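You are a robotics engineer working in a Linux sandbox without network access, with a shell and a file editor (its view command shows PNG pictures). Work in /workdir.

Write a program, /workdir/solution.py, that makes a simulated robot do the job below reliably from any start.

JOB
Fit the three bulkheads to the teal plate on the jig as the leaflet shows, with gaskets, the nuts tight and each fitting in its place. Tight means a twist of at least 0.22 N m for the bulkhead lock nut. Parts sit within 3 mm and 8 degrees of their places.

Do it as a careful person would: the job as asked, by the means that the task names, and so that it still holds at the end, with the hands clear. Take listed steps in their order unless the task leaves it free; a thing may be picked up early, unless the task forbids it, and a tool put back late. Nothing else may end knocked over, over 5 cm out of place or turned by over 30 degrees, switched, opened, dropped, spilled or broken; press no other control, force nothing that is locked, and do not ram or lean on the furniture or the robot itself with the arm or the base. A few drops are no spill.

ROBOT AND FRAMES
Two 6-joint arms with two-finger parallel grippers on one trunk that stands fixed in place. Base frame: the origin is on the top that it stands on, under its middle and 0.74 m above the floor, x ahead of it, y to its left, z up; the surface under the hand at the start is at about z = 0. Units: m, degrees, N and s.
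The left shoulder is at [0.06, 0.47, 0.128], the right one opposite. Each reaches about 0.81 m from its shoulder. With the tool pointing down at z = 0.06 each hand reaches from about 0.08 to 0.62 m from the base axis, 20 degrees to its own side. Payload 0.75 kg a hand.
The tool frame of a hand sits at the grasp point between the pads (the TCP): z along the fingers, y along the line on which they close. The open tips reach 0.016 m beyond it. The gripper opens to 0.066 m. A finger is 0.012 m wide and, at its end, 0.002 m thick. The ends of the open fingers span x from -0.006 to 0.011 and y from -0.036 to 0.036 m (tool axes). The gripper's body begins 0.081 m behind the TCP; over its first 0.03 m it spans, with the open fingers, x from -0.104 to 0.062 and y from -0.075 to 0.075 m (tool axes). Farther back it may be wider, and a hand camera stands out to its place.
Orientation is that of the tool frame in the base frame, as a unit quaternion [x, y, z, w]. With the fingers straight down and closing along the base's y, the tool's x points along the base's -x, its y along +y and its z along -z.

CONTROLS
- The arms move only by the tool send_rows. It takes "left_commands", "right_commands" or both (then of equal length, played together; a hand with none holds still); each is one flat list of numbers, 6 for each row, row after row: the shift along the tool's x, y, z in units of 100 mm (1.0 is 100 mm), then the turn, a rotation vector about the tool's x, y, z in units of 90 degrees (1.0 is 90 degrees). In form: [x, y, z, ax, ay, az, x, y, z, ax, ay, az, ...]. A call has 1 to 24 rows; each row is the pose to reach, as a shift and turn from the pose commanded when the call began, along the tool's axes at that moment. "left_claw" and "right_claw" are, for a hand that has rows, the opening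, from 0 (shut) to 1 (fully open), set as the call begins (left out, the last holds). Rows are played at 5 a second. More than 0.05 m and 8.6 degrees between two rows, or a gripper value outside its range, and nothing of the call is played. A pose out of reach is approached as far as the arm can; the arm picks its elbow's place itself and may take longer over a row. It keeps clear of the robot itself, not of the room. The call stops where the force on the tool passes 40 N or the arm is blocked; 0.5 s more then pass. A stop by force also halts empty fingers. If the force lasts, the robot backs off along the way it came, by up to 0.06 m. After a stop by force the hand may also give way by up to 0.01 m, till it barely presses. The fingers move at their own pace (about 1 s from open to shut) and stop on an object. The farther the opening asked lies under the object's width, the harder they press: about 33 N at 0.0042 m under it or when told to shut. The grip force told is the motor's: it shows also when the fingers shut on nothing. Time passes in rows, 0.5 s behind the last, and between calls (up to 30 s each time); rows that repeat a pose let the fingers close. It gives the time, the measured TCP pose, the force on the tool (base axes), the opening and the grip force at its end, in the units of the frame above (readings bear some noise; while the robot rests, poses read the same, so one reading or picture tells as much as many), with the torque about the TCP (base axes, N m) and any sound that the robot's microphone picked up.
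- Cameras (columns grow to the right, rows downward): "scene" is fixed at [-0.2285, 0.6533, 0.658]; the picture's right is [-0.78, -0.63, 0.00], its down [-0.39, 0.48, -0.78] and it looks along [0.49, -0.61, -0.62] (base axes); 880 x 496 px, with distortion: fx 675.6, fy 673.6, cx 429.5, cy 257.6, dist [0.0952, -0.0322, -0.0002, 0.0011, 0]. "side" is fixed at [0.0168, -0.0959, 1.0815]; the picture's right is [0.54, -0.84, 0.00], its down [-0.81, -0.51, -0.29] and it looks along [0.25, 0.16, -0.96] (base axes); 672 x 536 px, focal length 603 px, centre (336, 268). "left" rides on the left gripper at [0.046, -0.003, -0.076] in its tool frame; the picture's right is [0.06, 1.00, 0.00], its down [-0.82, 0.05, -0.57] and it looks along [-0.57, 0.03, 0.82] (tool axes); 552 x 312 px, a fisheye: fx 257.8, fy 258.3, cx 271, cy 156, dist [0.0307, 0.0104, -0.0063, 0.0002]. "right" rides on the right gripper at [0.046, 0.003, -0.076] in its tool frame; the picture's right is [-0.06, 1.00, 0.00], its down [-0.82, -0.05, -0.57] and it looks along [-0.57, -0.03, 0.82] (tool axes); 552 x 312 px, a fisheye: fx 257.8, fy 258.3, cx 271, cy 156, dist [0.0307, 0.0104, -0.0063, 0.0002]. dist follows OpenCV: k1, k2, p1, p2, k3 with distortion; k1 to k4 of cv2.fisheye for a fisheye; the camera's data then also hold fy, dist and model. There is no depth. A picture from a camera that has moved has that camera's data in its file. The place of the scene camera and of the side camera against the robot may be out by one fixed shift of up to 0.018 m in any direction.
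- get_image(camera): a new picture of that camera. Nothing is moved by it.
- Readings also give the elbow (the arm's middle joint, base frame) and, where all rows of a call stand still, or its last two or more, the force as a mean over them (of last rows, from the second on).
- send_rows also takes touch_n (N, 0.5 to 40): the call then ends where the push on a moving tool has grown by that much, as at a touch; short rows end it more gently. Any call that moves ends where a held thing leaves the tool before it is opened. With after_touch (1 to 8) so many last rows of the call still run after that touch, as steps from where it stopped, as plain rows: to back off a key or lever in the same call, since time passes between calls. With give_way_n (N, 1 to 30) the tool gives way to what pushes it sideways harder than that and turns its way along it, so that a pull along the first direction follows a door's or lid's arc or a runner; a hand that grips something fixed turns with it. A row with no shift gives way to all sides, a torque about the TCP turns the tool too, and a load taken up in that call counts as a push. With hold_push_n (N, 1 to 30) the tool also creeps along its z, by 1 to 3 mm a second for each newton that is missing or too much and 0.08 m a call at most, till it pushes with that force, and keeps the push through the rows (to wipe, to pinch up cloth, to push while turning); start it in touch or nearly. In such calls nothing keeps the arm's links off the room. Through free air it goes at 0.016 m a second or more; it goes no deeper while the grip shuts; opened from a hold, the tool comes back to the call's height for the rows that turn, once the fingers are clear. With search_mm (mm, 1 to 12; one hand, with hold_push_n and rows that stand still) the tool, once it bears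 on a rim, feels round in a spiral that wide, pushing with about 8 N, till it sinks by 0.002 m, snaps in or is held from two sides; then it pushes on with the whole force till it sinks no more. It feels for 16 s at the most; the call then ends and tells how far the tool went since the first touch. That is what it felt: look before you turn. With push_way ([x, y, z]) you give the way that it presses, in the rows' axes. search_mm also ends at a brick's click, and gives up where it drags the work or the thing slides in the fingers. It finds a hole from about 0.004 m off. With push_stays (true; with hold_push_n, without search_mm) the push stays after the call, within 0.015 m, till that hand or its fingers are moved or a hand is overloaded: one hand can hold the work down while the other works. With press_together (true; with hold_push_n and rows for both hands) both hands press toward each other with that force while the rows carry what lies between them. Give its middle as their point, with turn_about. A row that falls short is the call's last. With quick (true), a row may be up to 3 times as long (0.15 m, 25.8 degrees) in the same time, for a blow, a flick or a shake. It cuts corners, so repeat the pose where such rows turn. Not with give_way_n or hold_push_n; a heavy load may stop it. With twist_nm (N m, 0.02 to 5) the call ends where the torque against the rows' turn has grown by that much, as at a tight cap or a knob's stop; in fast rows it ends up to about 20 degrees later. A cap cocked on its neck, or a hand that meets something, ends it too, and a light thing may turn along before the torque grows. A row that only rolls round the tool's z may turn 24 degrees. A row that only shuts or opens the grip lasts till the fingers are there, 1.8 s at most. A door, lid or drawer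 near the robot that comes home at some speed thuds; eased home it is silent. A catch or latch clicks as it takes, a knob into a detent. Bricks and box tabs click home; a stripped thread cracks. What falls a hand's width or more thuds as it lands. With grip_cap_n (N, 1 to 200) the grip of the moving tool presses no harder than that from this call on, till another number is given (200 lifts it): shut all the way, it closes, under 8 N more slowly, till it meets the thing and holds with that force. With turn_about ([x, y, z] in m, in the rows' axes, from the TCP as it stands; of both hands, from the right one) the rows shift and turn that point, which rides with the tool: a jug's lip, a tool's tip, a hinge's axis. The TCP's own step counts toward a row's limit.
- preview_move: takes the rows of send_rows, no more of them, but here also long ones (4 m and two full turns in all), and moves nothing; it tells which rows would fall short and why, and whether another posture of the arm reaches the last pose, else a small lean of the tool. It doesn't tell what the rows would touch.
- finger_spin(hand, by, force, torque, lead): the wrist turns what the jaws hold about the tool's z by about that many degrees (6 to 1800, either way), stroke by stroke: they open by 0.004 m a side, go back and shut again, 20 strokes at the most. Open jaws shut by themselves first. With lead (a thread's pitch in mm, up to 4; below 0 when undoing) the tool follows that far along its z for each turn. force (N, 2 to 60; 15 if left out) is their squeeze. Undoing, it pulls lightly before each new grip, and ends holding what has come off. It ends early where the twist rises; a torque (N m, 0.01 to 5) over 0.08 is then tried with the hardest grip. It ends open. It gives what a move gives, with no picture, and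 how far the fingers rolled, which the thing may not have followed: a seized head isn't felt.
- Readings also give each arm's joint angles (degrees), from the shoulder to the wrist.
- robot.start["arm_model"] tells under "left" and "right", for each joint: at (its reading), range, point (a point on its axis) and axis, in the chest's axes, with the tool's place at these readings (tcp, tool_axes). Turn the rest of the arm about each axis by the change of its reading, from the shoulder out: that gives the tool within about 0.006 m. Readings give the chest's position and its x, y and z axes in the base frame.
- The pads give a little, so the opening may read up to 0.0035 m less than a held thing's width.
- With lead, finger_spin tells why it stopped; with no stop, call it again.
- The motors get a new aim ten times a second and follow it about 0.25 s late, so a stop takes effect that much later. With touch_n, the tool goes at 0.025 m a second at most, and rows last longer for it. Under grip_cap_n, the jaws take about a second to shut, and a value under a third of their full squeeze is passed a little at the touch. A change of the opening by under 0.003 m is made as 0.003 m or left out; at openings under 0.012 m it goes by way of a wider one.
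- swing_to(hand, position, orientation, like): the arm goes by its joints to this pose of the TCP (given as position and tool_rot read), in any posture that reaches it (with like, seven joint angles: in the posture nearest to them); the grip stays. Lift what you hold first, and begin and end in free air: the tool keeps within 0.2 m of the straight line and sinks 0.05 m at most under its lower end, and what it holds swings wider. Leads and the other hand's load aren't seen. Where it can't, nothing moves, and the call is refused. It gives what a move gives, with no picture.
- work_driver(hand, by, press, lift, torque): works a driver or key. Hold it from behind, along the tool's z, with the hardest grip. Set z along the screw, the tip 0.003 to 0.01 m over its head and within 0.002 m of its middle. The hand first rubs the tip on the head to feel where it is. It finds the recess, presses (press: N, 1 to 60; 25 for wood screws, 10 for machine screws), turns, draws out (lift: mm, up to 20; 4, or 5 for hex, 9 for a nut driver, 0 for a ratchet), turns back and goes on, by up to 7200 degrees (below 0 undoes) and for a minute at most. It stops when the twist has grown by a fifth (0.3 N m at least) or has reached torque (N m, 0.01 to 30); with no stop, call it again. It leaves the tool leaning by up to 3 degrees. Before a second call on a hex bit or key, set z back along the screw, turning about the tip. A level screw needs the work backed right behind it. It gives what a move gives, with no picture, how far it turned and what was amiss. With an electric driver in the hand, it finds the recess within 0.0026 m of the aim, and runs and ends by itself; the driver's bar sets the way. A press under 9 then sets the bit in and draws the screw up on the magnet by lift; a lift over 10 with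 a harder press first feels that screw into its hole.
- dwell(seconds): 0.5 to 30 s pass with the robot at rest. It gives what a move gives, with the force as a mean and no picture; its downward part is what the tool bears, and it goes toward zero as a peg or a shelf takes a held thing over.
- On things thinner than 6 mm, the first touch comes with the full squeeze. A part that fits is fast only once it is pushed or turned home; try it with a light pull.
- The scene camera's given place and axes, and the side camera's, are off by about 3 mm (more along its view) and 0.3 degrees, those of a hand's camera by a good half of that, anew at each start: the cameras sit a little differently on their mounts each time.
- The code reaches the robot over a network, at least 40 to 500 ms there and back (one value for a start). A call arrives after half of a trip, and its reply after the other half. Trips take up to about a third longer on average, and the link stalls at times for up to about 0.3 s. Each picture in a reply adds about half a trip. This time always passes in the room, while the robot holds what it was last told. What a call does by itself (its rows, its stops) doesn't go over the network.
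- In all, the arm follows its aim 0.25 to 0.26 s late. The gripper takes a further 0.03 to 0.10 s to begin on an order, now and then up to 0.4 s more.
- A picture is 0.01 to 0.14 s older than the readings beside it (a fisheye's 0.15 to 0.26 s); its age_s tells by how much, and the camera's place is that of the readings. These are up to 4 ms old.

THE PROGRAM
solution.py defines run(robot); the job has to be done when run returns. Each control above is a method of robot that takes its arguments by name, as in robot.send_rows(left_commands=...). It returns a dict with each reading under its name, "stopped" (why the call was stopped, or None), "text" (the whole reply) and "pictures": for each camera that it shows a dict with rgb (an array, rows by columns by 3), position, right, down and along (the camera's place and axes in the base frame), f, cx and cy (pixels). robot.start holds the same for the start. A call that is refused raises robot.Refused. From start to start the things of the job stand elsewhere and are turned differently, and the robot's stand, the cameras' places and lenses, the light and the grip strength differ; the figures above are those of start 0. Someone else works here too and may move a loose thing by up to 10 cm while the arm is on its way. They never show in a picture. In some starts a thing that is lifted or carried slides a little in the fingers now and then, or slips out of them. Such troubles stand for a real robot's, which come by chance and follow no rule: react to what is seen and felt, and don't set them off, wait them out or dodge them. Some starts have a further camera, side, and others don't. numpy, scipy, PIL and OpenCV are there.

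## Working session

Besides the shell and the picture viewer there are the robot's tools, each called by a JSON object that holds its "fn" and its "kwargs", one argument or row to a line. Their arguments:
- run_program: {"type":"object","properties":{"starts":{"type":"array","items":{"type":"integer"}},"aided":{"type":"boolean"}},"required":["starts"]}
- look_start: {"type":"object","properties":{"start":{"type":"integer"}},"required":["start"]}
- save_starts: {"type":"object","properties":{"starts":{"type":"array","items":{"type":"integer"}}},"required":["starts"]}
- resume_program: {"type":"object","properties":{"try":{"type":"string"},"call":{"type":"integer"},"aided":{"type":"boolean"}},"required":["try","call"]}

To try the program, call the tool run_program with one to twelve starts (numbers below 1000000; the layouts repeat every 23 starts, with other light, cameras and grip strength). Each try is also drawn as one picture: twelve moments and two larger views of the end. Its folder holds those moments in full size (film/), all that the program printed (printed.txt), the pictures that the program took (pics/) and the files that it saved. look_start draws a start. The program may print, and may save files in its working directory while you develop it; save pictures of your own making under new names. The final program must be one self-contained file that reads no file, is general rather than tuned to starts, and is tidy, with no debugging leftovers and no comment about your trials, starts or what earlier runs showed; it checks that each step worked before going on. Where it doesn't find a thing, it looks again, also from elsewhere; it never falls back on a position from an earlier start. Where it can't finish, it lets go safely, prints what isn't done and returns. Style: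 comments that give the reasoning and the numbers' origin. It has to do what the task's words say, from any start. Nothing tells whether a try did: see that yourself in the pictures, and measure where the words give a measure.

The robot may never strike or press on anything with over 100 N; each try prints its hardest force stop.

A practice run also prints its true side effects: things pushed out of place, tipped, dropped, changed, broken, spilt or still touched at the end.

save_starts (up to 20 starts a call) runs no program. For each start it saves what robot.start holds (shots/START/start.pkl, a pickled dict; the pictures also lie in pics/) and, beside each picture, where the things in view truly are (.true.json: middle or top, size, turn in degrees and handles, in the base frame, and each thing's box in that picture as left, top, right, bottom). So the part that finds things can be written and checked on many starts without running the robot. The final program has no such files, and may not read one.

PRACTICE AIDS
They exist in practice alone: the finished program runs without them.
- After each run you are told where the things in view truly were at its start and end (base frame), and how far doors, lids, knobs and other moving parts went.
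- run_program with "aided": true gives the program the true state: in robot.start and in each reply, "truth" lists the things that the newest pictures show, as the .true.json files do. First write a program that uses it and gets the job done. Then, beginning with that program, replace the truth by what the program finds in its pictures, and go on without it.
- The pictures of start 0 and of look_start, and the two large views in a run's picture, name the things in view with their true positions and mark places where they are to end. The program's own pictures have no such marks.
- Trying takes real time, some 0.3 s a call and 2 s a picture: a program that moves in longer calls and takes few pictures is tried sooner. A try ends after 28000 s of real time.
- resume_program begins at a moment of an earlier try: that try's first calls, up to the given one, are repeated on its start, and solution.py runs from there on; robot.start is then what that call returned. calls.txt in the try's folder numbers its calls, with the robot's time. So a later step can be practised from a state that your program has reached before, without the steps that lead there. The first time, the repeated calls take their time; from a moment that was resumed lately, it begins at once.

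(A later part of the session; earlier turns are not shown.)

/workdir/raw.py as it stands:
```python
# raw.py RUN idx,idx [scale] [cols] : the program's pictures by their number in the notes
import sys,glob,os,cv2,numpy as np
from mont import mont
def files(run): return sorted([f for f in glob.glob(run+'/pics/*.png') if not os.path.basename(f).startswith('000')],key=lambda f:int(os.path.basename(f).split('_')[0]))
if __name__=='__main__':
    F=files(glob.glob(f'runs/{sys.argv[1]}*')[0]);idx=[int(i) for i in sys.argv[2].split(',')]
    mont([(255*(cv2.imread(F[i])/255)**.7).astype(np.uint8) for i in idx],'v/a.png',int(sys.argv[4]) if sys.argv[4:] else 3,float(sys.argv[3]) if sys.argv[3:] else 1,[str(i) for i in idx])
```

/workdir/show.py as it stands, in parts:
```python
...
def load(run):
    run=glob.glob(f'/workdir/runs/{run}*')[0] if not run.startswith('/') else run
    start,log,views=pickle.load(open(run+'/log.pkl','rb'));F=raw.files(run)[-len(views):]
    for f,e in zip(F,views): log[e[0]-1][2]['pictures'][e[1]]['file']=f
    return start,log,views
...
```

{"fn": "run_program", "kwargs": {
  "starts": [2072,2066,2046,2047,2048,2050,2051,2052,2053,2054,2055,2056],
  "aided": false
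}}

```text
start 2072: the program ran to its end; ended at 1544 s after 843 calls; force stops 0; side effects: none; picture: runs/058_start2072/film.png
truly, at the start (base frame, m): bulkhead plate middle [0.25, 0.306, 0.024], turned -91.0 degrees; small bulkhead middle [0.121, 0.145, 0.016], turned -59.0 degrees; bulkhead gasket middle [0.31, 0.066, 0.019], turned -92.0 degrees; small bulkhead middle [0.385, 0.342, 0.016], turned -12.0 degrees; bulkhead gasket middle [0.308, -0.004, 0.019], turned -92.0 degrees; small bulkhead middle [0.156, 0.309, 0.016], turned 153.0 degrees; bulkhead gasket middle [0.305, -0.074, 0.019], turned -92.0 degrees; drain valve middle [0.236, -0.269, 0.044], turned -11.0 degrees; overflow pipe middle [0.37, -0.214, 0.056], turned -174.0 degrees; return barb middle [0.392, 0.032, 0.037], turned -55.0 degrees; bulkhead lock nut middle [0.328, -0.452, 0.008], turned 159.0 degrees; bulkhead lock nut middle [-0.017, -0.22, 0.008], turned 19.0 degrees; bulkhead lock nut middle [0.221, -0.348, 0.008], turned 33.0 degrees; gasket board middle [0.308, -0.004, 0.009], turned -92.0 degrees; fitting board middle [0.378, -0.248, 0.014], turned -111.0 degrees; plate rest middle [0.25, 0.306, 0.01], turned -91.0 degrees
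truly, at the end (base frame, m): bulkhead plate middle [0.209, 0.0, 0.034], turned -90.0 degrees; small bulkhead middle [0.208, -0.085, 0.034], turned -93.0 degrees; bulkhead gasket middle [0.207, 0.085, 0.028], turned -67.0 degrees; small bulkhead middle [0.208, 0.085, 0.034], turned -32.0 degrees; bulkhead gasket middle [0.208, -0.001, 0.028], turned -78.0 degrees; small bulkhead middle [0.208, -0.001, 0.034], turned 150.0 degrees; bulkhead gasket middle [0.208, -0.085, 0.028], turned -114.0 degrees; drain valve middle [0.2, 0.085, 0.076], turned -92.0 degrees; overflow pipe middle [0.207, -0.001, 0.08], turned -142.0 degrees; return barb middle [0.208, -0.085, 0.069], turned -105.0 degrees; bulkhead lock nut middle [0.208, -0.085, 0.045], turned -132.0 degrees; bulkhead lock nut middle [0.208, 0.085, 0.045], turned -137.0 degrees; bulkhead lock nut middle [0.208, -0.001, 0.045], turned 43.0 degrees; plate rest middle [0.25, 0.306, 0.01], turned -91.0 degrees; fitting board middle [0.378, -0.248, 0.014], turned -111.0 degrees
All parts are fitted.

start 2066: the program ran to its end; ended at 1492 s after 739 calls; force stops 0; side effects: none; picture: runs/058_start2066/film.png
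truly, at the start (base frame, m): bulkhead plate middle [0.384, 0.34, 0.024], turned -79.0 degrees; small bulkhead middle [0.213, 0.4, 0.016], turned 76.0 degrees; bulkhead gasket middle [0.365, 0.148, 0.019], turned -99.0 degrees; small bulkhead middle [0.102, 0.127, 0.016], turned -28.0 degrees; bulkhead gasket middle [0.353, 0.079, 0.019], turned -99.0 degrees; small bulkhead middle [0.225, 0.3, 0.016], turned 57.0 degrees; bulkhead gasket middle [0.342, 0.01, 0.019], turned -99.0 degrees; drain valve middle [0.196, -0.274, 0.044], turned -126.0 degrees; overflow pipe middle [0.283, -0.065, 0.048], turned 140.0 degrees; return barb middle [0.137, 0.01, 0.037], turned 127.0 degrees; bulkhead lock nut middle [0.058, -0.079, 0.008], turned 85.0 degrees; bulkhead lock nut middle [0.421, -0.075, 0.008], turned -101.0 degrees; bulkhead lock nut middle [0.057, -0.317, 0.008], turned -52.0 degrees; gasket board middle [0.353, 0.079, 0.009], turned -99.0 degrees; fitting board middle [0.275, -0.23, 0.014], turned -90.0 degrees; plate rest middle [0.384, 0.34, 0.01], turned -79.0 degrees
truly, at the end (base frame, m): bulkhead plate middle [0.209, 0.051, 0.034], turned 90.0 degrees; small bulkhead middle [0.208, 0.135, 0.034], turned 27.0 degrees; bulkhead gasket middle [0.208, 0.135, 0.028], turned -75.0 degrees; small bulkhead middle [0.208, -0.035, 0.034], turned 27.0 degrees; bulkhead gasket middle [0.208, 0.051, 0.028], turned -75.0 degrees; small bulkhead middle [0.208, 0.05, 0.034], turned 27.0 degrees; bulkhead gasket middle [0.208, -0.035, 0.028], turned -165.0 degrees; drain valve middle [0.2, 0.136, 0.076], turned -94.0 degrees; overflow pipe middle [0.208, 0.05, 0.08], turned -98.0 degrees; return barb middle [0.209, -0.035, 0.069], turned 135.0 degrees; bulkhead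 lock nut middle [0.208, 0.05, 0.045], turned 13.0 degrees; bulkhead lock nut middle [0.208, 0.135, 0.045], turned -50.0 degrees; bulkhead lock nut middle [0.208, -0.035, 0.045], turned -45.0 degrees; plate rest middle [0.384, 0.34, 0.01], turned -80.0 degrees; fitting board middle [0.275, -0.23, 0.014], turned -90.0 degrees
All parts are fitted.

start 2046: the program ran to its end; ended at 1722 s after 982 calls; force stops 0; side effects: none; picture: runs/058_start2046/film.png
truly, at the start (base frame, m): bulkhead plate middle [0.295, 0.372, 0.024], turned -90.0 degrees; small bulkhead middle [0.026, 0.174, 0.016], turned -61.0 degrees; bulkhead gasket middle [0.299, 0.188, 0.019], turned -89.0 degrees; small bulkhead middle [0.178, 0.3, 0.016], turned -49.0 degrees; bulkhead gasket middle [0.301, 0.118, 0.019], turned -89.0 degrees; small bulkhead middle [0.187, 0.38, 0.016], turned -98.0 degrees; bulkhead gasket middle [0.303, 0.048, 0.019], turned -89.0 degrees; drain valve middle [0.25, -0.252, 0.052], turned 31.0 degrees; overflow pipe middle [0.088, 0.001, 0.048], turned 179.0 degrees; return barb middle [0.381, 0.01, 0.037], turned -57.0 degrees; bulkhead lock nut middle [0.031, -0.211, 0.008], turned -142.0 degrees; bulkhead lock nut middle [0.351, -0.3, 0.008], turned 15.0 degrees; bulkhead lock nut middle [0.072, -0.319, 0.008], turned -78.0 degrees; gasket board middle [0.301, 0.118, 0.009], turned -89.0 degrees; plate rest middle [0.295, 0.372, 0.01], turned -90.0 degrees; bulkhead leaflet middle [0.548, 0.081, 0.133], turned -85.0 degrees
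truly, at the end (base frame, m): bulkhead plate middle [0.208, 0.05, 0.034], turned -89.0 degrees; small bulkhead middle [0.208, -0.035, 0.034], turned -32.0 degrees; bulkhead gasket middle [0.208, 0.134, 0.028], turned -70.0 degrees; small bulkhead middle [0.208, 0.05, 0.034], turned -33.0 degrees; bulkhead gasket middle [0.208, 0.05, 0.028], turned -76.0 degrees; small bulkhead middle [0.208, 0.135, 0.034], turned -151.0 degrees; bulkhead gasket middle [0.208, -0.034, 0.028], turned 155.0 degrees; drain valve middle [0.2, 0.136, 0.076], turned -93.0 degrees; overflow pipe middle [0.208, 0.05, 0.08], turned 148.0 degrees; return barb middle [0.208, -0.034, 0.069], turned -132.0 degrees; bulkhead lock nut middle [0.208, 0.135, 0.045], turned -139.0 degrees; bulkhead lock nut middle [0.208, 0.05, 0.045], turned 67.0 degrees; bulkhead lock nut middle [0.208, -0.035, 0.045], turned -98.0 degrees; plate rest middle [0.296, 0.372, 0.01], turned -90.0 degrees; fitting board middle [0.264, -0.248, 0.014], turned -85.0 degrees
All parts are fitted.

start 2047: the program ran to its end; ended at 1500 s after 703 calls; force stops 0; side effects: none; picture: runs/058_start2047/film.png
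truly, at the start (base frame, m): bulkhead plate middle [0.364, 0.324, 0.024], turned -64.0 degrees; small bulkhead middle [0.01, 0.125, 0.016], turned -156.0 degrees; bulkhead gasket middle [0.362, 0.123, 0.019], turned -88.0 degrees; small bulkhead middle [0.187, 0.31, 0.016], turned -119.0 degrees; bulkhead gasket middle [0.364, 0.053, 0.019], turned -88.0 degrees; small bulkhead middle [0.098, 0.31, 0.016], turned -115.0 degrees; bulkhead gasket middle [0.367, -0.017, 0.019], turned -88.0 degrees; drain valve middle [0.399, -0.355, 0.044], turned 83.0 degrees; overflow pipe middle [0.184, -0.183, 0.048], turned 125.0 degrees; return barb middle [0.349, -0.161, 0.037], turned -87.0 degrees; bulkhead lock nut middle [0.151, -0.275, 0.008], turned 119.0 degrees; bulkhead lock nut middle [0.096, 0.011, 0.008], turned -59.0 degrees; bulkhead lock nut middle [0.259, -0.427, 0.008], turned 154.0 degrees; plate rest middle [0.364, 0.324, 0.01], turned -64.0 degrees; fitting board middle [0.275, -0.23, 0.014], turned -90.0 degrees; bulkhead leaflet middle [0.577, 0.162, 0.133], turned -86.0 degrees
truly, at the end (base frame, m): bulkhead plate middle [0.209, 0.05, 0.034], turned -90.0 degrees; small bulkhead middle [0.208, -0.035, 0.034], turned -93.0 degrees; bulkhead gasket middle [0.208, 0.135, 0.028], turned -78.0 degrees; small bulkhead middle [0.208, 0.135, 0.034], turned -152.0 degrees; bulkhead gasket middle [0.208, 0.05, 0.028], turned -74.0 degrees; small bulkhead middle [0.208, 0.05, 0.034], turned -93.0 degrees; bulkhead gasket middle [0.208, -0.035, 0.028], turned -96.0 degrees; drain valve middle [0.2, 0.135, 0.076], turned -92.0 degrees; overflow pipe middle [0.208, 0.05, 0.08], turned 173.0 degrees; return barb middle [0.209, -0.035, 0.069], turned -45.0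 degrees; bulkhead lock nut middle [0.208, 0.05, 0.045], turned -69.0 degrees; bulkhead lock nut middle [0.208, 0.135, 0.045], turned -97.0 degrees; bulkhead lock nut middle [0.208, -0.035, 0.045], turned -153.0 degrees; plate rest middle [0.364, 0.324, 0.01], turned -64.0 degrees; fitting board middle [0.275, -0.23, 0.014], turned -90.0 degrees
All parts are fitted.

start 2048: the program ran to its end; ended at 1778 s after 956 calls; force stops 0; side effects: none; picture: runs/058_start2048/film.png
truly, at the start (base frame, m): bulkhead plate middle [0.193, 0.333, 0.024], turned -95.0 degrees; small bulkhead middle [0.044, 0.118, 0.016], turned 116.0 degrees; bulkhead gasket middle [0.264, 0.078, 0.019], turned -94.0 degrees; small bulkhead middle [0.328, 0.153, 0.016], turned -93.0 degrees; bulkhead gasket middle [0.26, 0.008, 0.019], turned -94.0 degrees; small bulkhead middle [0.329, 0.301, 0.016], turned 3.0 degrees; bulkhead gasket middle [0.255, -0.062, 0.019], turned -94.0 degrees; drain valve middle [0.41, -0.297, 0.044], turned 104.0 degrees; overflow pipe middle [0.132, -0.359, 0.048], turned 140.0 degrees; return barb middle [0.281, -0.418, 0.037], turned -34.0 degrees; bulkhead lock nut middle [0.023, -0.265, 0.008], turned 172.0 degrees; bulkhead lock nut middle [0.09, -0.104, 0.008], turned 158.0 degrees; bulkhead lock nut middle [0.319, -0.207, 0.008], turned -73.0 degrees; bulkhead leaflet middle [0.487, 0.096, 0.133], turned -94.0 degrees; gasket board middle [0.26, 0.008, 0.009], turned -94.0 degrees; fitting board middle [0.225, -0.28, 0.014], turned -90.0 degrees
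truly, at the end (base frame, m): bulkhead plate middle [0.159, 0.0, 0.034], turned -90.0 degrees; small bulkhead middle [0.158, 0.0, 0.034], turned 88.0 degrees; bulkhead gasket middle [0.158, 0.086, 0.028], turned -73.0 degrees; small bulkhead middle [0.158, -0.085, 0.034], turned 87.0 degrees; bulkhead gasket middle [0.158, 0.0, 0.028], turned -106.0 degrees; small bulkhead middle [0.158, 0.085, 0.034], turned -32.0 degrees; bulkhead gasket middle [0.159, -0.085, 0.028], turned -109.0 degrees; drain valve middle [0.15, 0.085, 0.076], turned -92.0 degrees; overflow pipe middle [0.158, 0.0, 0.08], turned 141.0 degrees; return barb middle [0.158, -0.085, 0.069], turned 13.0 degrees; bulkhead lock nut middle [0.158, -0.085, 0.045], turned 137.0 degrees; bulkhead lock nut middle [0.158, 0.085, 0.045], turned 80.0 degrees; bulkhead lock nut middle [0.158, 0.0, 0.045], turned 151.0 degrees; plate rest middle [0.193, 0.333, 0.01], turned -95.0 degrees; fitting board middle [0.225, -0.28, 0.014], turned -90.0 degrees
All parts are fitted.

start 2050: the program ran to its end; ended at 1771 s after 807 calls; force stops 0; side effects: none; picture: runs/058_start2050/film.png
truly, at the start (base frame, m): bulkhead plate middle [0.282, 0.247, 0.024], turned -61.0 degrees; small bulkhead middle [0.15, 0.357, 0.016], turned 1.0 degrees; bulkhead gasket middle [0.315, 0.07, 0.019], turned -90.0 degrees; small bulkhead middle [0.08, 0.087, 0.016], turned 40.0 degrees; bulkhead gasket middle [0.315, 0.0, 0.019], turned -90.0 degrees; small bulkhead middle [-0.012, 0.245, 0.016], turned -103.0 degrees; bulkhead gasket middle [0.315, -0.07, 0.019], turned -90.0 degrees; drain valve middle [0.071, -0.336, 0.044], turned 8.0 degrees; overflow pipe middle [0.111, -0.174, 0.048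], turned -176.0 degrees; return barb middle [0.295, -0.235, 0.045], turned 101.0 degrees; bulkhead lock nut middle [0.194, -0.318, 0.008], turned 34.0 degrees; bulkhead lock nut middle [0.39, -0.066, 0.008], turned 172.0 degrees; bulkhead lock nut middle [0.45, -0.25, 0.008], turned 95.0 degrees; gasket board middle [0.315, 0.0, 0.009], turned -90.0 degrees; bulkhead leaflet middle [0.537, 0.094, 0.133], turned -91.0 degrees; plate rest middle [0.282, 0.247, 0.01], turned -61.0 degrees
truly, at the end (base frame, m): bulkhead plate middle [0.218, 0.001, 0.044], turned -89.0 degrees; small bulkhead middle [0.208, -0.085, 0.034], turned 29.0 degrees; bulkhead gasket middle [0.208, 0.086, 0.028], turned -71.0 degrees; small bulkhead middle [0.208, 0.001, 0.034], turned 90.0 degrees; bulkhead gasket middle [0.207, 0.001, 0.028], turned -79.0 degrees; small bulkhead middle [0.208, 0.086, 0.034], turned -90.0 degrees; bulkhead gasket middle [0.208, -0.085, 0.028], turned -108.0 degrees; drain valve middle [0.071, -0.336, 0.044], turned 8.0 degrees; overflow pipe middle [0.111, -0.174, 0.048], turned -176.0 degrees; return barb middle [0.295, -0.235, 0.045], turned 101.0 degrees; bulkhead lock nut middle [0.194, -0.318, 0.008], turned 34.0 degrees; bulkhead lock nut middle [0.39, -0.066, 0.008], turned 172.0 degrees; bulkhead lock nut middle [0.45, -0.25, 0.008], turned 95.0 degrees; fitting board middle [0.276, -0.293, 0.014], turned -92.0 degrees; plate rest middle [0.282, 0.247, 0.01], turned -61.0 degrees
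Stopped: found no plate that can be taken. Not done: plate at station 2, nut at station 1, nut at station 2, nut at station 3, barb at station 3, pipe at station 2, valve at station 1.

start 2051: the program ran to its end; ended at 1329 s after 730 calls; force stops 0; side effects: none; picture: runs/058_start2051/film.png
truly, at the start (base frame, m): bulkhead plate middle [0.276, 0.177, 0.024], turned -89.0 degrees; small bulkhead middle [0.064, -0.1, 0.016], turned -75.0 degrees; bulkhead gasket middle [0.349, -0.007, 0.019], turned -83.0 degrees; small bulkhead middle [0.049, 0.281, 0.016], turned 172.0 degrees; bulkhead gasket middle [0.358, -0.076, 0.019], turned -83.0 degrees; small bulkhead middle [0.368, 0.081, 0.016], turned 155.0 degrees; bulkhead gasket middle [0.366, -0.146, 0.019], turned -83.0 degrees; drain valve middle [0.052, -0.283, 0.044], turned -127.0 degrees; overflow pipe middle [0.45, -0.355, 0.048], turned -61.0 degrees; return barb middle [0.206, -0.412, 0.037], turned -66.0 degrees; bulkhead lock nut middle [0.177, -0.292, 0.008], turned -51.0 degrees; bulkhead lock nut middle [0.076, -0.194, 0.008], turned 112.0 degrees; bulkhead lock nut middle [0.367, -0.324, 0.008], turned -148.0 degrees; gasket board middle [0.358, -0.076, 0.009], turned -83.0 degrees; plate rest middle [0.276, 0.177, 0.01], turned -89.0 degrees; fitting board middle [0.275, -0.38, 0.014], turned -90.0 degrees
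truly, at the end (base frame, m): bulkhead plate middle [0.209, -0.1, 0.034], turned -90.0 degrees; small bulkhead middle [0.208, -0.185, 0.034], turned -153.0 degrees; bulkhead gasket middle [0.208, -0.015, 0.028], turned -97.0 degrees; small bulkhead middle [0.208, -0.015, 0.034], turned -153.0 degrees; bulkhead gasket middle [0.208, -0.1, 0.028], turned -109.0 degrees; small bulkhead middle [0.208, -0.1, 0.034], turned 147.0 degrees; bulkhead gasket middle [0.208, -0.185, 0.028], turned -133.0 degrees; drain valve middle [0.2, -0.014, 0.076], turned -90.0 degrees; overflow pipe middle [0.208, -0.1, 0.08], turned -9.0 degrees; return barb middle [0.208, -0.185, 0.069], turned 1.0 degrees; bulkhead lock nut middle [0.208, -0.1, 0.045], turned -58.0 degrees; bulkhead lock nut middle [0.208, -0.015, 0.045], turned 88.0 degrees; bulkhead lock nut middle [0.208, -0.185, 0.045], turned -36.0 degrees; fitting board middle [0.275, -0.38, 0.014], turned -90.0 degrees; plate rest middle [0.276, 0.177, 0.01], turned -89.0 degrees
All parts are fitted.

start 2052: the program ran to its end; ended at 1412 s after 803 calls; force stops 0; side effects: none; picture: runs/058_start2052/film.png
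truly, at the start (base frame, m): bulkhead plate middle [0.232, 0.338, 0.024], turned -92.0 degrees; small bulkhead middle [0.108, 0.086, 0.016], turned 4.0 degrees; bulkhead gasket middle [0.315, 0.12, 0.019], turned -90.0 degrees; small bulkhead middle [0.102, 0.203, 0.016], turned 22.0 degrees; bulkhead gasket middle [0.315, 0.05, 0.019], turned -90.0 degrees; small bulkhead middle [0.405, 0.177, 0.016], turned -34.0 degrees; bulkhead gasket middle [0.315, -0.02, 0.019], turned -90.0 degrees; drain valve middle [0.093, -0.062, 0.044], turned -159.0 degrees; overflow pipe middle [0.094, -0.17, 0.048], turned -89.0 degrees; return barb middle [0.19, -0.31, 0.037], turned 146.0 degrees; bulkhead lock nut middle [0.376, -0.099, 0.008], turned -45.0 degrees; bulkhead lock nut middle [0.371, -0.178, 0.008], turned 56.0 degrees; bulkhead lock nut middle [0.02, -0.311, 0.008], turned -164.0 degrees; gasket board middle [0.315, 0.05, 0.009], turned -90.0 degrees; fitting board middle [0.275, -0.23, 0.014], turned -90.0 degrees; bulkhead leaflet middle [0.568, -0.052, 0.133], turned -89.0 degrees
truly, at the end (base frame, m): bulkhead plate middle [0.209, 0.051, 0.034], turned -90.0 degrees; small bulkhead middle [0.208, -0.035, 0.034], turned 27.0 degrees; bulkhead gasket middle [0.208, 0.136, 0.028], turned -75.0 degrees; small bulkhead middle [0.209, 0.135, 0.034], turned 30.0 degrees; bulkhead gasket middle [0.209, 0.05, 0.028], turned -76.0 degrees; small bulkhead middle [0.208, 0.05, 0.034], turned -93.0 degrees; bulkhead gasket middle [0.208, -0.035, 0.028], turned -111.0 degrees; drain valve middle [0.201, 0.135, 0.076], turned -92.0 degrees; overflow pipe middle [0.208, 0.05, 0.08], turned -74.0 degrees; return barb middle [0.209, -0.035, 0.069], turned 178.0 degrees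; bulkhead lock nut middle [0.209, 0.135, 0.045], turned 40.0 degrees; bulkhead lock nut middle [0.208, 0.05, 0.045], turned -70.0 degrees; bulkhead lock nut middle [0.208, -0.035, 0.045], turned 161.0 degrees; plate rest middle [0.232, 0.338, 0.01], turned -92.0 degrees; fitting board middle [0.275, -0.23, 0.014], turned -90.0 degrees
All parts are fitted.

start 2053: the program ran to its end; ended at 1557 s after 822 calls; force stops 2, the hardest at 40 N; side effects: none; picture: runs/058_start2053/film.png
truly, at the start (base frame, m): bulkhead plate middle [0.219, 0.215, 0.024], turned -100.0 degrees; small bulkhead middle [0.019, 0.271, 0.016], turned 138.0 degrees; bulkhead gasket middle [0.315, -0.03, 0.019], turned -90.0 degrees; small bulkhead middle [0.378, 0.064, 0.016], turned -37.0 degrees; bulkhead gasket middle [0.315, -0.1, 0.019], turned -90.0 degrees; small bulkhead middle [0.096, 0.033, 0.016], turned 97.0 degrees; bulkhead gasket middle [0.315, -0.17, 0.019], turned -90.0 degrees; drain valve middle [0.296, -0.248, 0.044], turned 27.0 degrees; overflow pipe middle [0.396, -0.015, 0.048], turned 69.0 degrees; return barb middle [0.365, -0.278, 0.037], turned -116.0 degrees; bulkhead lock nut middle [0.261, -0.563, 0.008], turned -20.0 degrees; bulkhead lock nut middle [0.077, -0.257, 0.008], turned -150.0 degrees; bulkhead lock nut middle [0.165, -0.291, 0.008], turned 146.0 degrees; gasket board middle [0.315, -0.1, 0.009], turned -90.0 degrees; bulkhead leaflet middle [0.584, -0.074, 0.133], turned -101.0 degrees; plate rest middle [0.219, 0.215, 0.01], turned -100.0 degrees
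truly, at the end (base frame, m): bulkhead plate middle [0.208, -0.1, 0.034], turned -90.0 degrees; small bulkhead middle [0.208, -0.015, 0.034], turned 147.0 degrees; bulkhead gasket middle [0.208, -0.015, 0.028], turned -97.0 degrees; small bulkhead middle [0.208, -0.185, 0.034], turned -93.0 degrees; bulkhead gasket middle [0.208, -0.1, 0.028], turned -109.0 degrees; small bulkhead middle [0.208, -0.1, 0.034], turned -93.0 degrees; bulkhead gasket middle [0.208, -0.185, 0.028], turned 52.0 degrees; drain valve middle [0.2, -0.015, 0.076], turned -89.0 degrees; overflow pipe middle [0.208, -0.101, 0.08], turned 87.0 degrees; return barb middle [0.208, -0.185, 0.069], turned -86.0 degrees; bulkhead lock nut middle [0.208, -0.185, 0.045], turned 65.0 degrees; bulkhead lock nut middle [0.208, -0.015, 0.045], turned -175.0 degrees; bulkhead lock nut middle [0.208, -0.1, 0.045], turned 145.0 degrees; fitting board middle [0.275, -0.38, 0.014], turned -90.0 degrees; plate rest middle [0.219, 0.215, 0.01], turned -100.0 degrees
All parts are fitted.

start 2054: the program ran to its end; ended at 1272 s after 693 calls; force stops 0; side effects: none; picture: runs/058_start2054/film.png
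truly, at the start (base frame, m): bulkhead plate middle [0.299, 0.117, 0.024], turned -79.0 degrees; small bulkhead middle [0.104, 0.243, 0.016], turned -87.0 degrees; bulkhead gasket middle [0.323, -0.074, 0.019], turned -96.0 degrees; small bulkhead middle [0.432, -0.035, 0.016], turned -8.0 degrees; bulkhead gasket middle [0.316, -0.144, 0.019], turned -96.0 degrees; small bulkhead middle [0.064, 0.138, 0.016], turned -46.0 degrees; bulkhead gasket middle [0.309, -0.213, 0.019], turned -96.0 degrees; drain valve middle [0.274, -0.501, 0.052], turned 151.0 degrees; overflow pipe middle [0.13, -0.103, 0.048], turned 131.0 degrees; return barb middle [0.241, -0.368, 0.045], turned -154.0 degrees; bulkhead lock nut middle [0.354, -0.412, 0.008], turned -82.0 degrees; bulkhead lock nut middle [0.359, -0.6, 0.008], turned 174.0 degrees; bulkhead lock nut middle [0.127, -0.268, 0.008], turned -9.0 degrees; fitting board middle [0.25, -0.41, 0.014], turned -74.0 degrees; gasket board middle [0.316, -0.144, 0.009], turned -96.0 degrees; bulkhead leaflet middle [0.585, -0.103, 0.133], turned -94.0 degrees
truly, at the end (base frame, m): bulkhead plate middle [0.209, -0.15, 0.034], turned -90.0 degrees; small bulkhead middle [0.208, -0.065, 0.034], turned -93.0 degrees; bulkhead gasket middle [0.208, -0.064, 0.028], turned -140.0 degrees; small bulkhead middle [0.208, -0.235, 0.034], turned 27.0 degrees; bulkhead gasket middle [0.208, -0.151, 0.028], turned -122.0 degrees; small bulkhead middle [0.208, -0.15, 0.034], turned -33.0 degrees; bulkhead gasket middle [0.208, -0.235, 0.028], turned -125.0 degrees; drain valve middle [0.2, -0.065, 0.076], turned -88.0 degrees; overflow pipe middle [0.208, -0.15, 0.08], turned 118.0 degrees; return barb middle [0.209, -0.235, 0.069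], turned -119.0 degrees; bulkhead lock nut middle [0.208, -0.15, 0.045], turned -46.0 degrees; bulkhead lock nut middle [0.208, -0.235, 0.045], turned -110.0 degrees; bulkhead lock nut middle [0.208, -0.065, 0.045], turned 27.0 degrees; fitting board middle [0.25, -0.41, 0.014], turned -74.0 degrees; gasket board middle [0.313, -0.143, 0.009], turned -94.0 degrees
All parts are fitted.

start 2055: the program ran to its end; ended at 1513 s after 830 calls; force stops 0; side effects: none; picture: runs/058_start2055/film.png
truly, at the start (base frame, m): bulkhead plate middle [0.281, 0.331, 0.024], turned -90.0 degrees; small bulkhead middle [0.364, 0.208, 0.016], turned -170.0 degrees; bulkhead gasket middle [0.306, 0.06, 0.019], turned -81.0 degrees; small bulkhead middle [0.09, 0.33, 0.016], turned -138.0 degrees; bulkhead gasket middle [0.318, -0.01, 0.019], turned -81.0 degrees; small bulkhead middle [-0.003, 0.217, 0.016], turned 82.0 degrees; bulkhead gasket middle [0.329, -0.079, 0.019], turned -81.0 degrees; drain valve middle [0.348, -0.231, 0.044], turned 26.0 degrees; overflow pipe middle [0.162, -0.307, 0.048], turned -135.0 degrees; return barb middle [0.416, 0.067, 0.037], turned -19.0 degrees; bulkhead lock nut middle [0.01, -0.113, 0.008], turned 158.0 degrees; bulkhead lock nut middle [0.322, -0.464, 0.008], turned -73.0 degrees; bulkhead lock nut middle [0.108, -0.134, 0.008], turned 140.0 degrees; gasket board middle [0.318, -0.01, 0.009], turned -81.0 degrees; plate rest middle [0.281, 0.331, 0.01], turned -90.0 degrees; bulkhead leaflet middle [0.59, 0.002, 0.133], turned -88.0 degrees
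truly, at the end (base frame, m): bulkhead plate middle [0.208, 0.0, 0.034], turned -90.0 degrees; small bulkhead middle [0.208, -0.085, 0.034], turned 147.0 degrees; bulkhead gasket middle [0.208, 0.085, 0.028], turned -74.0 degrees; small bulkhead middle [0.208, 0.085, 0.034], turned 27.0 degrees; bulkhead gasket middle [0.207, 0.001, 0.028], turned -81.0 degrees; small bulkhead middle [0.208, 0.0, 0.034], turned 89.0 degrees; bulkhead gasket middle [0.208, -0.086, 0.028], turned -112.0 degrees; drain valve middle [0.2, 0.085, 0.076], turned -86.0 degrees; overflow pipe middle [0.208, -0.001, 0.08], turned -140.0 degrees; return barb middle [0.208, -0.085, 0.069], turned -62.0 degrees; bulkhead lock nut middle [0.208, 0.085, 0.045], turned -165.0 degrees; bulkhead lock nut middle [0.208, -0.085, 0.045], turned -7.0 degrees; bulkhead lock nut middle [0.208, 0.0, 0.045], turned 118.0 degrees; plate rest middle [0.281, 0.331, 0.01], turned -90.0 degrees; fitting board middle [0.275, -0.28, 0.014], turned -90.0 degrees
All parts are fitted.

start 2056: the program ran to its end; ended at 1673 s after 843 calls; force stops 0; side effects: none; picture: runs/058_start2056/film.png
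truly, at the start (base frame, m): bulkhead plate middle [0.253, 0.404, 0.024], turned -80.0 degrees; small bulkhead middle [0.021, 0.133, 0.016], turned 147.0 degrees; bulkhead gasket middle [0.31, 0.077, 0.019], turned -89.0 degrees; small bulkhead middle [0.059, 0.301, 0.016], turned 163.0 degrees; bulkhead gasket middle [0.312, 0.007, 0.019], turned -89.0 degrees; small bulkhead middle [0.316, 0.222, 0.016], turned -129.0 degrees; bulkhead gasket middle [0.314, -0.063, 0.019], turned -89.0 degrees; drain valve middle [0.152, -0.294, 0.026], turned -89.0 degrees; overflow pipe middle [0.25, -0.218, 0.056], turned -163.0 degrees; return barb middle [0.411, -0.045, 0.037], turned -170.0 degrees; bulkhead lock nut middle [0.11, -0.22, 0.008], turned 27.0 degrees; bulkhead lock nut middle [0.355, -0.366, 0.008], turned -24.0 degrees; bulkhead lock nut middle [0.377, -0.169, 0.008], turned -66.0 degrees; gasket board middle [0.312, 0.007, 0.009], turned -89.0 degrees; plate rest middle [0.253, 0.404, 0.01], turned -80.0 degrees; fitting board middle [0.271, -0.226, 0.014], turned -89.0 degrees
truly, at the end (base frame, m): bulkhead plate middle [0.209, 0.05, 0.034], turned -90.0 degrees; small bulkhead middle [0.208, -0.036, 0.034], turned 149.0 degrees; bulkhead gasket middle [0.208, 0.135, 0.028], turned -79.0 degrees; small bulkhead middle [0.208, 0.135, 0.034], turned -153.0 degrees; bulkhead gasket middle [0.208, 0.05, 0.028], turned -75.0 degrees; small bulkhead middle [0.208, 0.05, 0.034], turned -153.0 degrees; bulkhead gasket middle [0.209, -0.035, 0.028], turned -93.0 degrees; drain valve middle [0.2, 0.136, 0.076], turned -96.0 degrees; overflow pipe middle [0.208, 0.05, 0.08], turned -101.0 degrees; return barb middle [0.208, -0.035, 0.069], turned 159.0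 degrees; bulkhead lock nut middle [0.208, 0.05, 0.045], turned -56.0 degrees; bulkhead lock nut middle [0.208, -0.036, 0.045], turned 28.0 degrees; bulkhead lock nut middle [0.208, 0.135, 0.045], turned -109.0 degrees; plate rest middle [0.253, 0.404, 0.01], turned -80.0 degrees; fitting board middle [0.271, -0.226, 0.014], turned -89.0 degrees
All parts are fitted.
```

```bash
cd /workdir && python - <<'E'
import json,glob,os
d='runs/058_start2050'
fs=sorted(glob.glob(d+'/pics/*.json'))
for i,f in enumerate(fs):
    j=json.load(open(f)); p=j.get('position')
    if i>60: print(i,os.path.basename(f),[round(x,3) for x in p] if p else j.keys())
E
cat pm.py; grep -n -i "stop" runs/058_start2053/calls.txt | head
```

```text
61 369_right.json [0.295, -0.05, 0.164]
62 371_right.json [0.297, -0.047, 0.127]
63 383_right.json [0.299, -0.049, 0.141]
64 387_right.json [0.203, -0.051, 0.17]
65 389_right.json [0.203, -0.05, 0.15]
66 396_right.json [0.208, -0.1, 0.175]
67 399_right.json [0.114, 0.001, 0.174]
68 401_right.json [0.163, -0.002, 0.175]
69 417_right.json [0.116, -0.003, 0.174]
70 420_right.json [0.297, -0.119, 0.161]
71 422_right.json [0.298, -0.117, 0.126]
72 434_right.json [0.297, -0.118, 0.14]
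73 437_right.json [0.181, -0.123, 0.171]
74 440_right.json [0.181, -0.124, 0.148]
75 449_right.json [0.163, -0.169, 0.174]
76 453_right.json [0.295, -0.14, 0.172]
77 456_right.json [0.198, -0.133, 0.174]
78 475_right.json [0.209, -0.187, 0.174]
79 480_left.json [0.261, 0.285, 0.167]
80 482_left.json [0.261, 0.285, 0.132]
81 492_left.json [0.138, 0.345, 0.337]
82 494_left.json [0.139, 0.139, 0.335]
83 498_left.json [0.256, 0.281, 0.165]
84 500_left.json [0.255, 0.28, 0.132]
85 506_left.json [0.253, 0.281, 0.143]
86 509_left.json [0.268, 0.043, 0.166]
87 516_right.json [0.278, -0.208, 0.337]
88 519_right.json [0.152, -0.205, 0.34]
89 522_left.json [0.298, 0.261, 0.337]
90 524_left.json [0.234, 0.203, 0.336]
91 526_left.json [0.234, 0.282, 0.337]
92 528_left.json [0.132, 0.32, 0.337]
93 530_left.json [0.34, 0.352, 0.334]
94 532_left.json [0.316, 0.439, 0.336]
95 535_left.json [0.219, 0.186, 0.335]
96 537_left.json [0.219, 0.347, 0.336]
97 540_left.json [0.257, 0.607, 0.334]
98 543_right.json [0.297, -0.378, 0.339]
99 545_right.json [0.237, -0.44, 0.34]
100 547_right.json [0.13, -0.321, 0.341]
101 549_right.json [0.211, -0.163, 0.338]
102 551_right.json [0.232, -0.284, 0.34]
103 553_right.json [0.12, -0.29, 0.341]
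104 555_right.json [0.201, -0.209, 0.339]
105 557_right.json [0.231, -0.521, 0.339]
106 560_right.json [-0.02, -0.22, 0.339]
107 565_left.json [0.218, 0.456, 0.335]
108 567_left.json [0.298, 0.376, 0.335]
109 569_left.json [0.236, 0.44, 0.335]
110 571_left.json [0.219, 0.264, 0.334]
111 573_left.json [0.281, 0.284, 0.339]
112 575_left.json [0.219, 0.268, 0.339]
113 577_left.json [0.299, 0.189, 0.335]
114 581_left.json [0.259, 0.275, 0.337]
115 583_left.json [0.156, 0.12, 0.333]
116 588_right.json [0.211, -0.242, 0.34]
117 590_right.json [0.215, -0.186, 0.339]
118 592_right.json [0.316, -0.36, 0.341]
119 594_right.json [0.317, -0.441, 0.34]
120 596_right.json [0.261, -0.516, 0.341]
121 598_right.json [0.158, -0.203, 0.336]
122 602_right.json [0.217, -0.191, 0.339]
123 604_right.json [0.297, -0.269, 0.338]
124 606_right.json [0.217, -0.348, 0.34]
125 611_left.json [0.297, 0.343, 0.333]
126 613_left.json [0.234, 0.362, 0.337]
127 615_left.json [0.18, 0.288, 0.334]
128 617_left.json [0.124, 0.286, 0.338]
129 619_left.json [0.259, 0.129, 0.336]
130 622_left.json [0.259, 0.511, 0.336]
131 624_left.json [0.317, 0.357, 0.333]
132 626_left.json [0.341, 0.275, 0.334]
133 628_left.json [0.158, 0.203, 0.336]
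134 632_right.json [0.213, -0.4, 0.34]
135 634_right.json [0.22, -0.457, 0.34]
136 636_right.json [0.291, -0.239, 0.339]
137 640_right.json [0.261, -0.356, 0.34]
138 642_right.json [0.26, -0.275, 0.336]
139 646_right.json [0.218, -0.111, 0.339]
140 648_right.json [0.378, -0.19, 0.336]
141 650_right.json [0.377, -0.349, 0.335]
142 652_right.json [0.217, -0.272, 0.339]
143 656_left.json [0.218, 0.534, 0.337]
144 658_left.json [0.299, 0.295, 0.337]
145 660_left.json [0.219, 0.296, 0.338]
146 662_left.json [0.059, 0.267, 0.338]
147 665_left.json [0.021, 0.288, 0.335]
148 667_left.json [0.259, 0.21, 0.335]
149 669_left.json [0.202, 0.205, 0.339]
150 672_left.json [0.218, 0.345, 0.338]
151 675_left.json [-0.02, 0.218, 0.338]
152 679_right.json [0.299, -0.456, 0.338]
153 681_right.json [0.299, -0.298, 0.339]
154 683_right.json [0.341, -0.355, 0.34]
155 685_right.json [0.158, -0.125, 0.339]
156 688_right.json [0.018, -0.294, 0.342]
157 690_right.json [0.178, -0.211, 0.34]
158 692_right.json [0.336, -0.29, 0.337]
159 695_right.json [0.279, -0.286, 0.339]
160 697_right.json [0.361, -0.524, 0.338]
161 701_left.json [0.233, 0.443, 0.337]
162 703_left.json [0.233, 0.522, 0.339]
163 705_left.json [0.301, 0.264, 0.335]
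164 707_left.json [0.36, 0.523, 0.338]
165 709_left.json [0.061, 0.27, 0.338]
166 711_left.json [0.157, 0.281, 0.333]
167 713_left.json [0.299, 0.185, 0.336]
168 716_left.json [0.236, 0.362, 0.336]
169 718_left.json [0.236, 0.52, 0.335]
170 722_right.json [0.21, -0.478, 0.34]
171 724_right.json [0.296, -0.266, 0.339]
172 726_right.json [0.234, -0.205, 0.337]
173 728_right.json [0.042, -0.29, 0.339]
174 730_right.json [0.201, -0.365, 0.341]
175 733_right.json [0.133, -0.242, 0.341]
176 735_right.json [0.239, -0.124, 0.339]
177 737_right.json [0.342, -0.276, 0.34]
178 739_right.json [0.341, -0.514, 0.341]
179 743_left.json [0.217, 0.582, 0.337]
180 745_left.json [0.317, 0.6, 0.336]
181 747_left.json [0.203, 0.364, 0.338]
182 749_left.json [0.28, 0.202, 0.336]
183 752_left.json [0.046, 0.284, 0.339]
184 754_left.json [0.219, 0.183, 0.332]
185 756_left.json [0.212, 0.242, 0.337]
186 758_left.json [0.154, 0.361, 0.338]
187 761_left.json [0.341, 0.514, 0.334]
188 765_right.json [0.238, -0.518, 0.34]
189 767_right.json [0.219, -0.298, 0.338]
190 769_right.json [0.156, -0.282, 0.339]
191 771_right.json [-0.028, -0.244, 0.341]
192 774_right.json [0.313, -0.204, 0.338]
193 776_right.json [0.256, -0.213, 0.341]
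194 778_right.json [0.176, -0.291, 0.343]
195 780_right.json [0.258, -0.371, 0.341]
196 782_right.json [0.257, -0.607, 0.339]
197 786_left.json [0.296, 0.422, 0.334]
198 788_left.json [0.313, 0.521, 0.338]
199 791_left.json [0.202, 0.124, 0.338]
200 793_left.json [0.075, 0.283, 0.339]
201 795_left.json [0.14, 0.264, 0.336]
202 797_left.json [0.212, 0.08, 0.338]
203 799_left.json [-0.024, 0.242, 0.338]
204 801_left.json [0.157, 0.281, 0.338]
205 803_left.json [0.341, 0.435, 0.336]
206 807_right.json [0.217, -0.265, 0.339]
207 809_right.json [0.211, -0.084, 0.34]
208 812_right.json [-0.005, -0.286, 0.342]
209 814_right.json [0.061, -0.219, 0.34]
210 816_right.json [0.238, -0.36, 0.342]
211 818_right.json [0.261, -0.437, 0.342]
212 822_right.json [0.175, -0.372, 0.342]
213 824_right.json [0.2, -0.127, 0.34]
214 827_right.json [0.313, -0.6, 0.34]
215 830_left.json [0.21, 0.48, 0.337]
216 832_left.json [0.218, 0.423, 0.335]
217 834_left.json [0.312, 0.201, 0.336]
218 836_left.json [-0.004, 0.283, 0.338]
219 838_left.json [-0.02, 0.263, 0.335]
220 840_left.json [0.134, 0.239, 0.336]
221 842_left.json [0.238, 0.2, 0.334]
222 844_left.json [0.259, 0.434, 0.336]
223 848_left.json [0.361, 0.283, 0.335]
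224 852_right.json [0.295, -0.424, 0.339]
225 854_right.json [0.216, -0.423, 0.341]
226 857_right.json [0.232, -0.363, 0.338]
227 859_right.json [0.256, -0.131, 0.339]
228 861_right.json [0.098, -0.292, 0.341]
229 863_right.json [-0.022, -0.268, 0.341]
230 865_right.json [0.133, -0.083, 0.338]
231 867_right.json [0.236, -0.203, 0.34]
232 870_right.json [0.217, -0.582, 0.34]
# pm.py RUN a b [cols] [scale]: montage of the program's pictures a..b (index into get_image calls)
from dev import *
import raw
run=glob.glob(f'/workdir/runs/{sys.argv[1]}*')[0];F=raw.files(run)
calls=[int(l.split()[0]) for l in open(run+'/calls.txt') if 'get_image' in l];F=F[-len(calls):]
idx=[int(i) for i in sys.argv[2].split(',')] if ',' in sys.argv[2] else list(range(*map(int,sys.argv[2].split(':'))))
sc=float(sys.argv[4]) if len(sys.argv)>4 else .6
mont([cv2.resize(cv2.imread(F[i]),None,fx=sc,fy=sc,interpolation=cv2.INTER_AREA) for i in idx],'v/a.png',int(sys.argv[3]),1,[f"{i%len(F)} c{calls[i]} {F[i].split('_')[-1][0]}" for i in idx])
print(len(F))
```

View /workdir/runs/058_start2050/film.png

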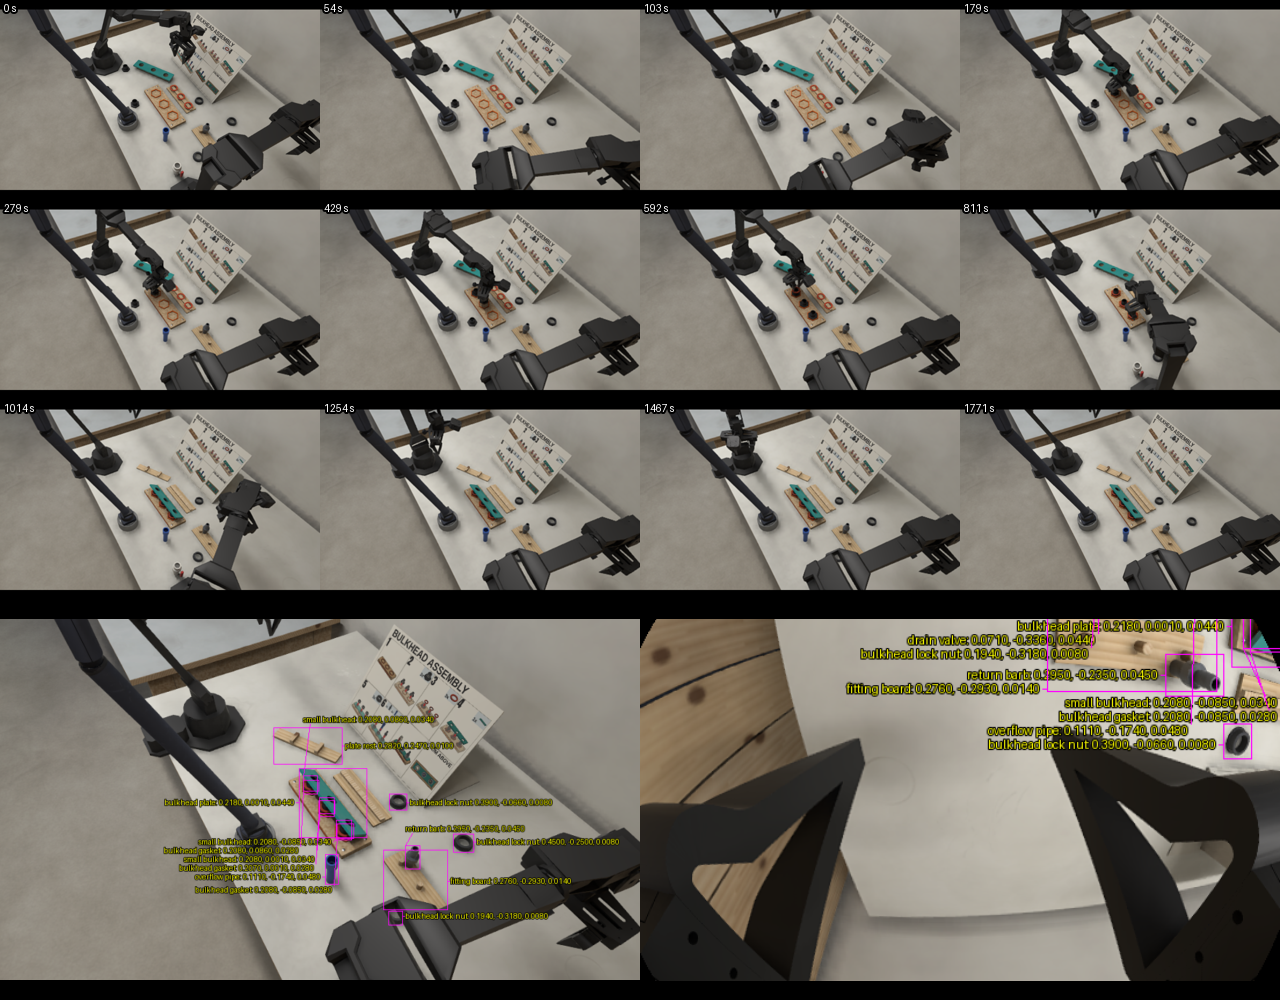

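```bash
cd /workdir && python pm.py 058_start2050 79:91 3 0.9; sed -n '395,440p' runs/058_start2050/calls.txt | tr '\n' ';'; ls runs/058_start2050; cat replay.py
```

```text
229
395 752.4 s send_rows;396 753.9 s send_rows;397 755.4 s send_rows;398 757.3 s send_rows;399 759.1 s send_rows;400 762.0 s send_rows;401 762.4 s get_image;402 764.8 s send_rows;403 770.0 s send_rows;404 770.3 s get_image;405 772.9 s send_rows;406 777.3 s send_rows;407 777.6 s get_image;408 779.9 s send_rows;409 781.2 s send_rows;410 782.6 s send_rows;411 784.0 s send_rows;412 786.1 s send_rows;413 788.1 s send_rows;414 790.1 s send_rows;415 792.1 s send_rows;416 794.2 s send_rows;417 796.3 s send_rows;418 798.3 s send_rows;419 800.4 s send_rows;420 802.4 s send_rows;421 803.9 s send_rows;422 806.1 s send_rows;423 808.0 s send_rows;424 810.8 s send_rows;425 811.1 s get_image;426 813.4 s send_rows;427 816.8 s send_rows;428 820.0 s send_rows;429 825.1 s send_rows;430 825.4 s get_image;431 828.1 s send_rows;432 828.4 s get_image;433 830.8 s send_rows;434 832.1 s send_rows;435 833.5 s send_rows;436 835.1 s send_rows;437 837.1 s send_rows;438 839.2 s send_rows;439 840.8 s send_rows;440 841.7 s swing_to;calls.txt
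film
film.png
pics
printed.txt
solution.py
# replay.py RUN xN : runs the present code against the recorded replies as long as the calls agree in kind
from dev import *
import os
run=glob.glob(f'/workdir/runs/{sys.argv[1]}*')[0];start,log,_=pickle.load(open(run+'/log.pkl','rb'))
code=source()+open('/workdir/src/x_dev.py').read()+open(f'/workdir/src/{sys.argv[2]}.py').read()
os.makedirs('/tmp/rp',exist_ok=True);os.chdir('/tmp/rp');open('sol.py','w').write(code);exec(compile(code,'/tmp/rp/sol.py','exec'))
class Refused(Exception): pass
class Fake:
    def __init__(s): s.start=start;s.i=0;s.Refused=Refused
    def __getattr__(s,name):
        def call(**k):
            if s.i>=len(log) or log[s.i][0]!=name: raise SystemExit(f'diverged at {s.i}')
            s.i+=1;r=log[s.i-1][2]
            if isinstance(r,str): raise Refused(r)
            return r
        return call
try: run(Fake())
except SystemExit as e: print(e);dump(types.SimpleNamespace(start=start))
```

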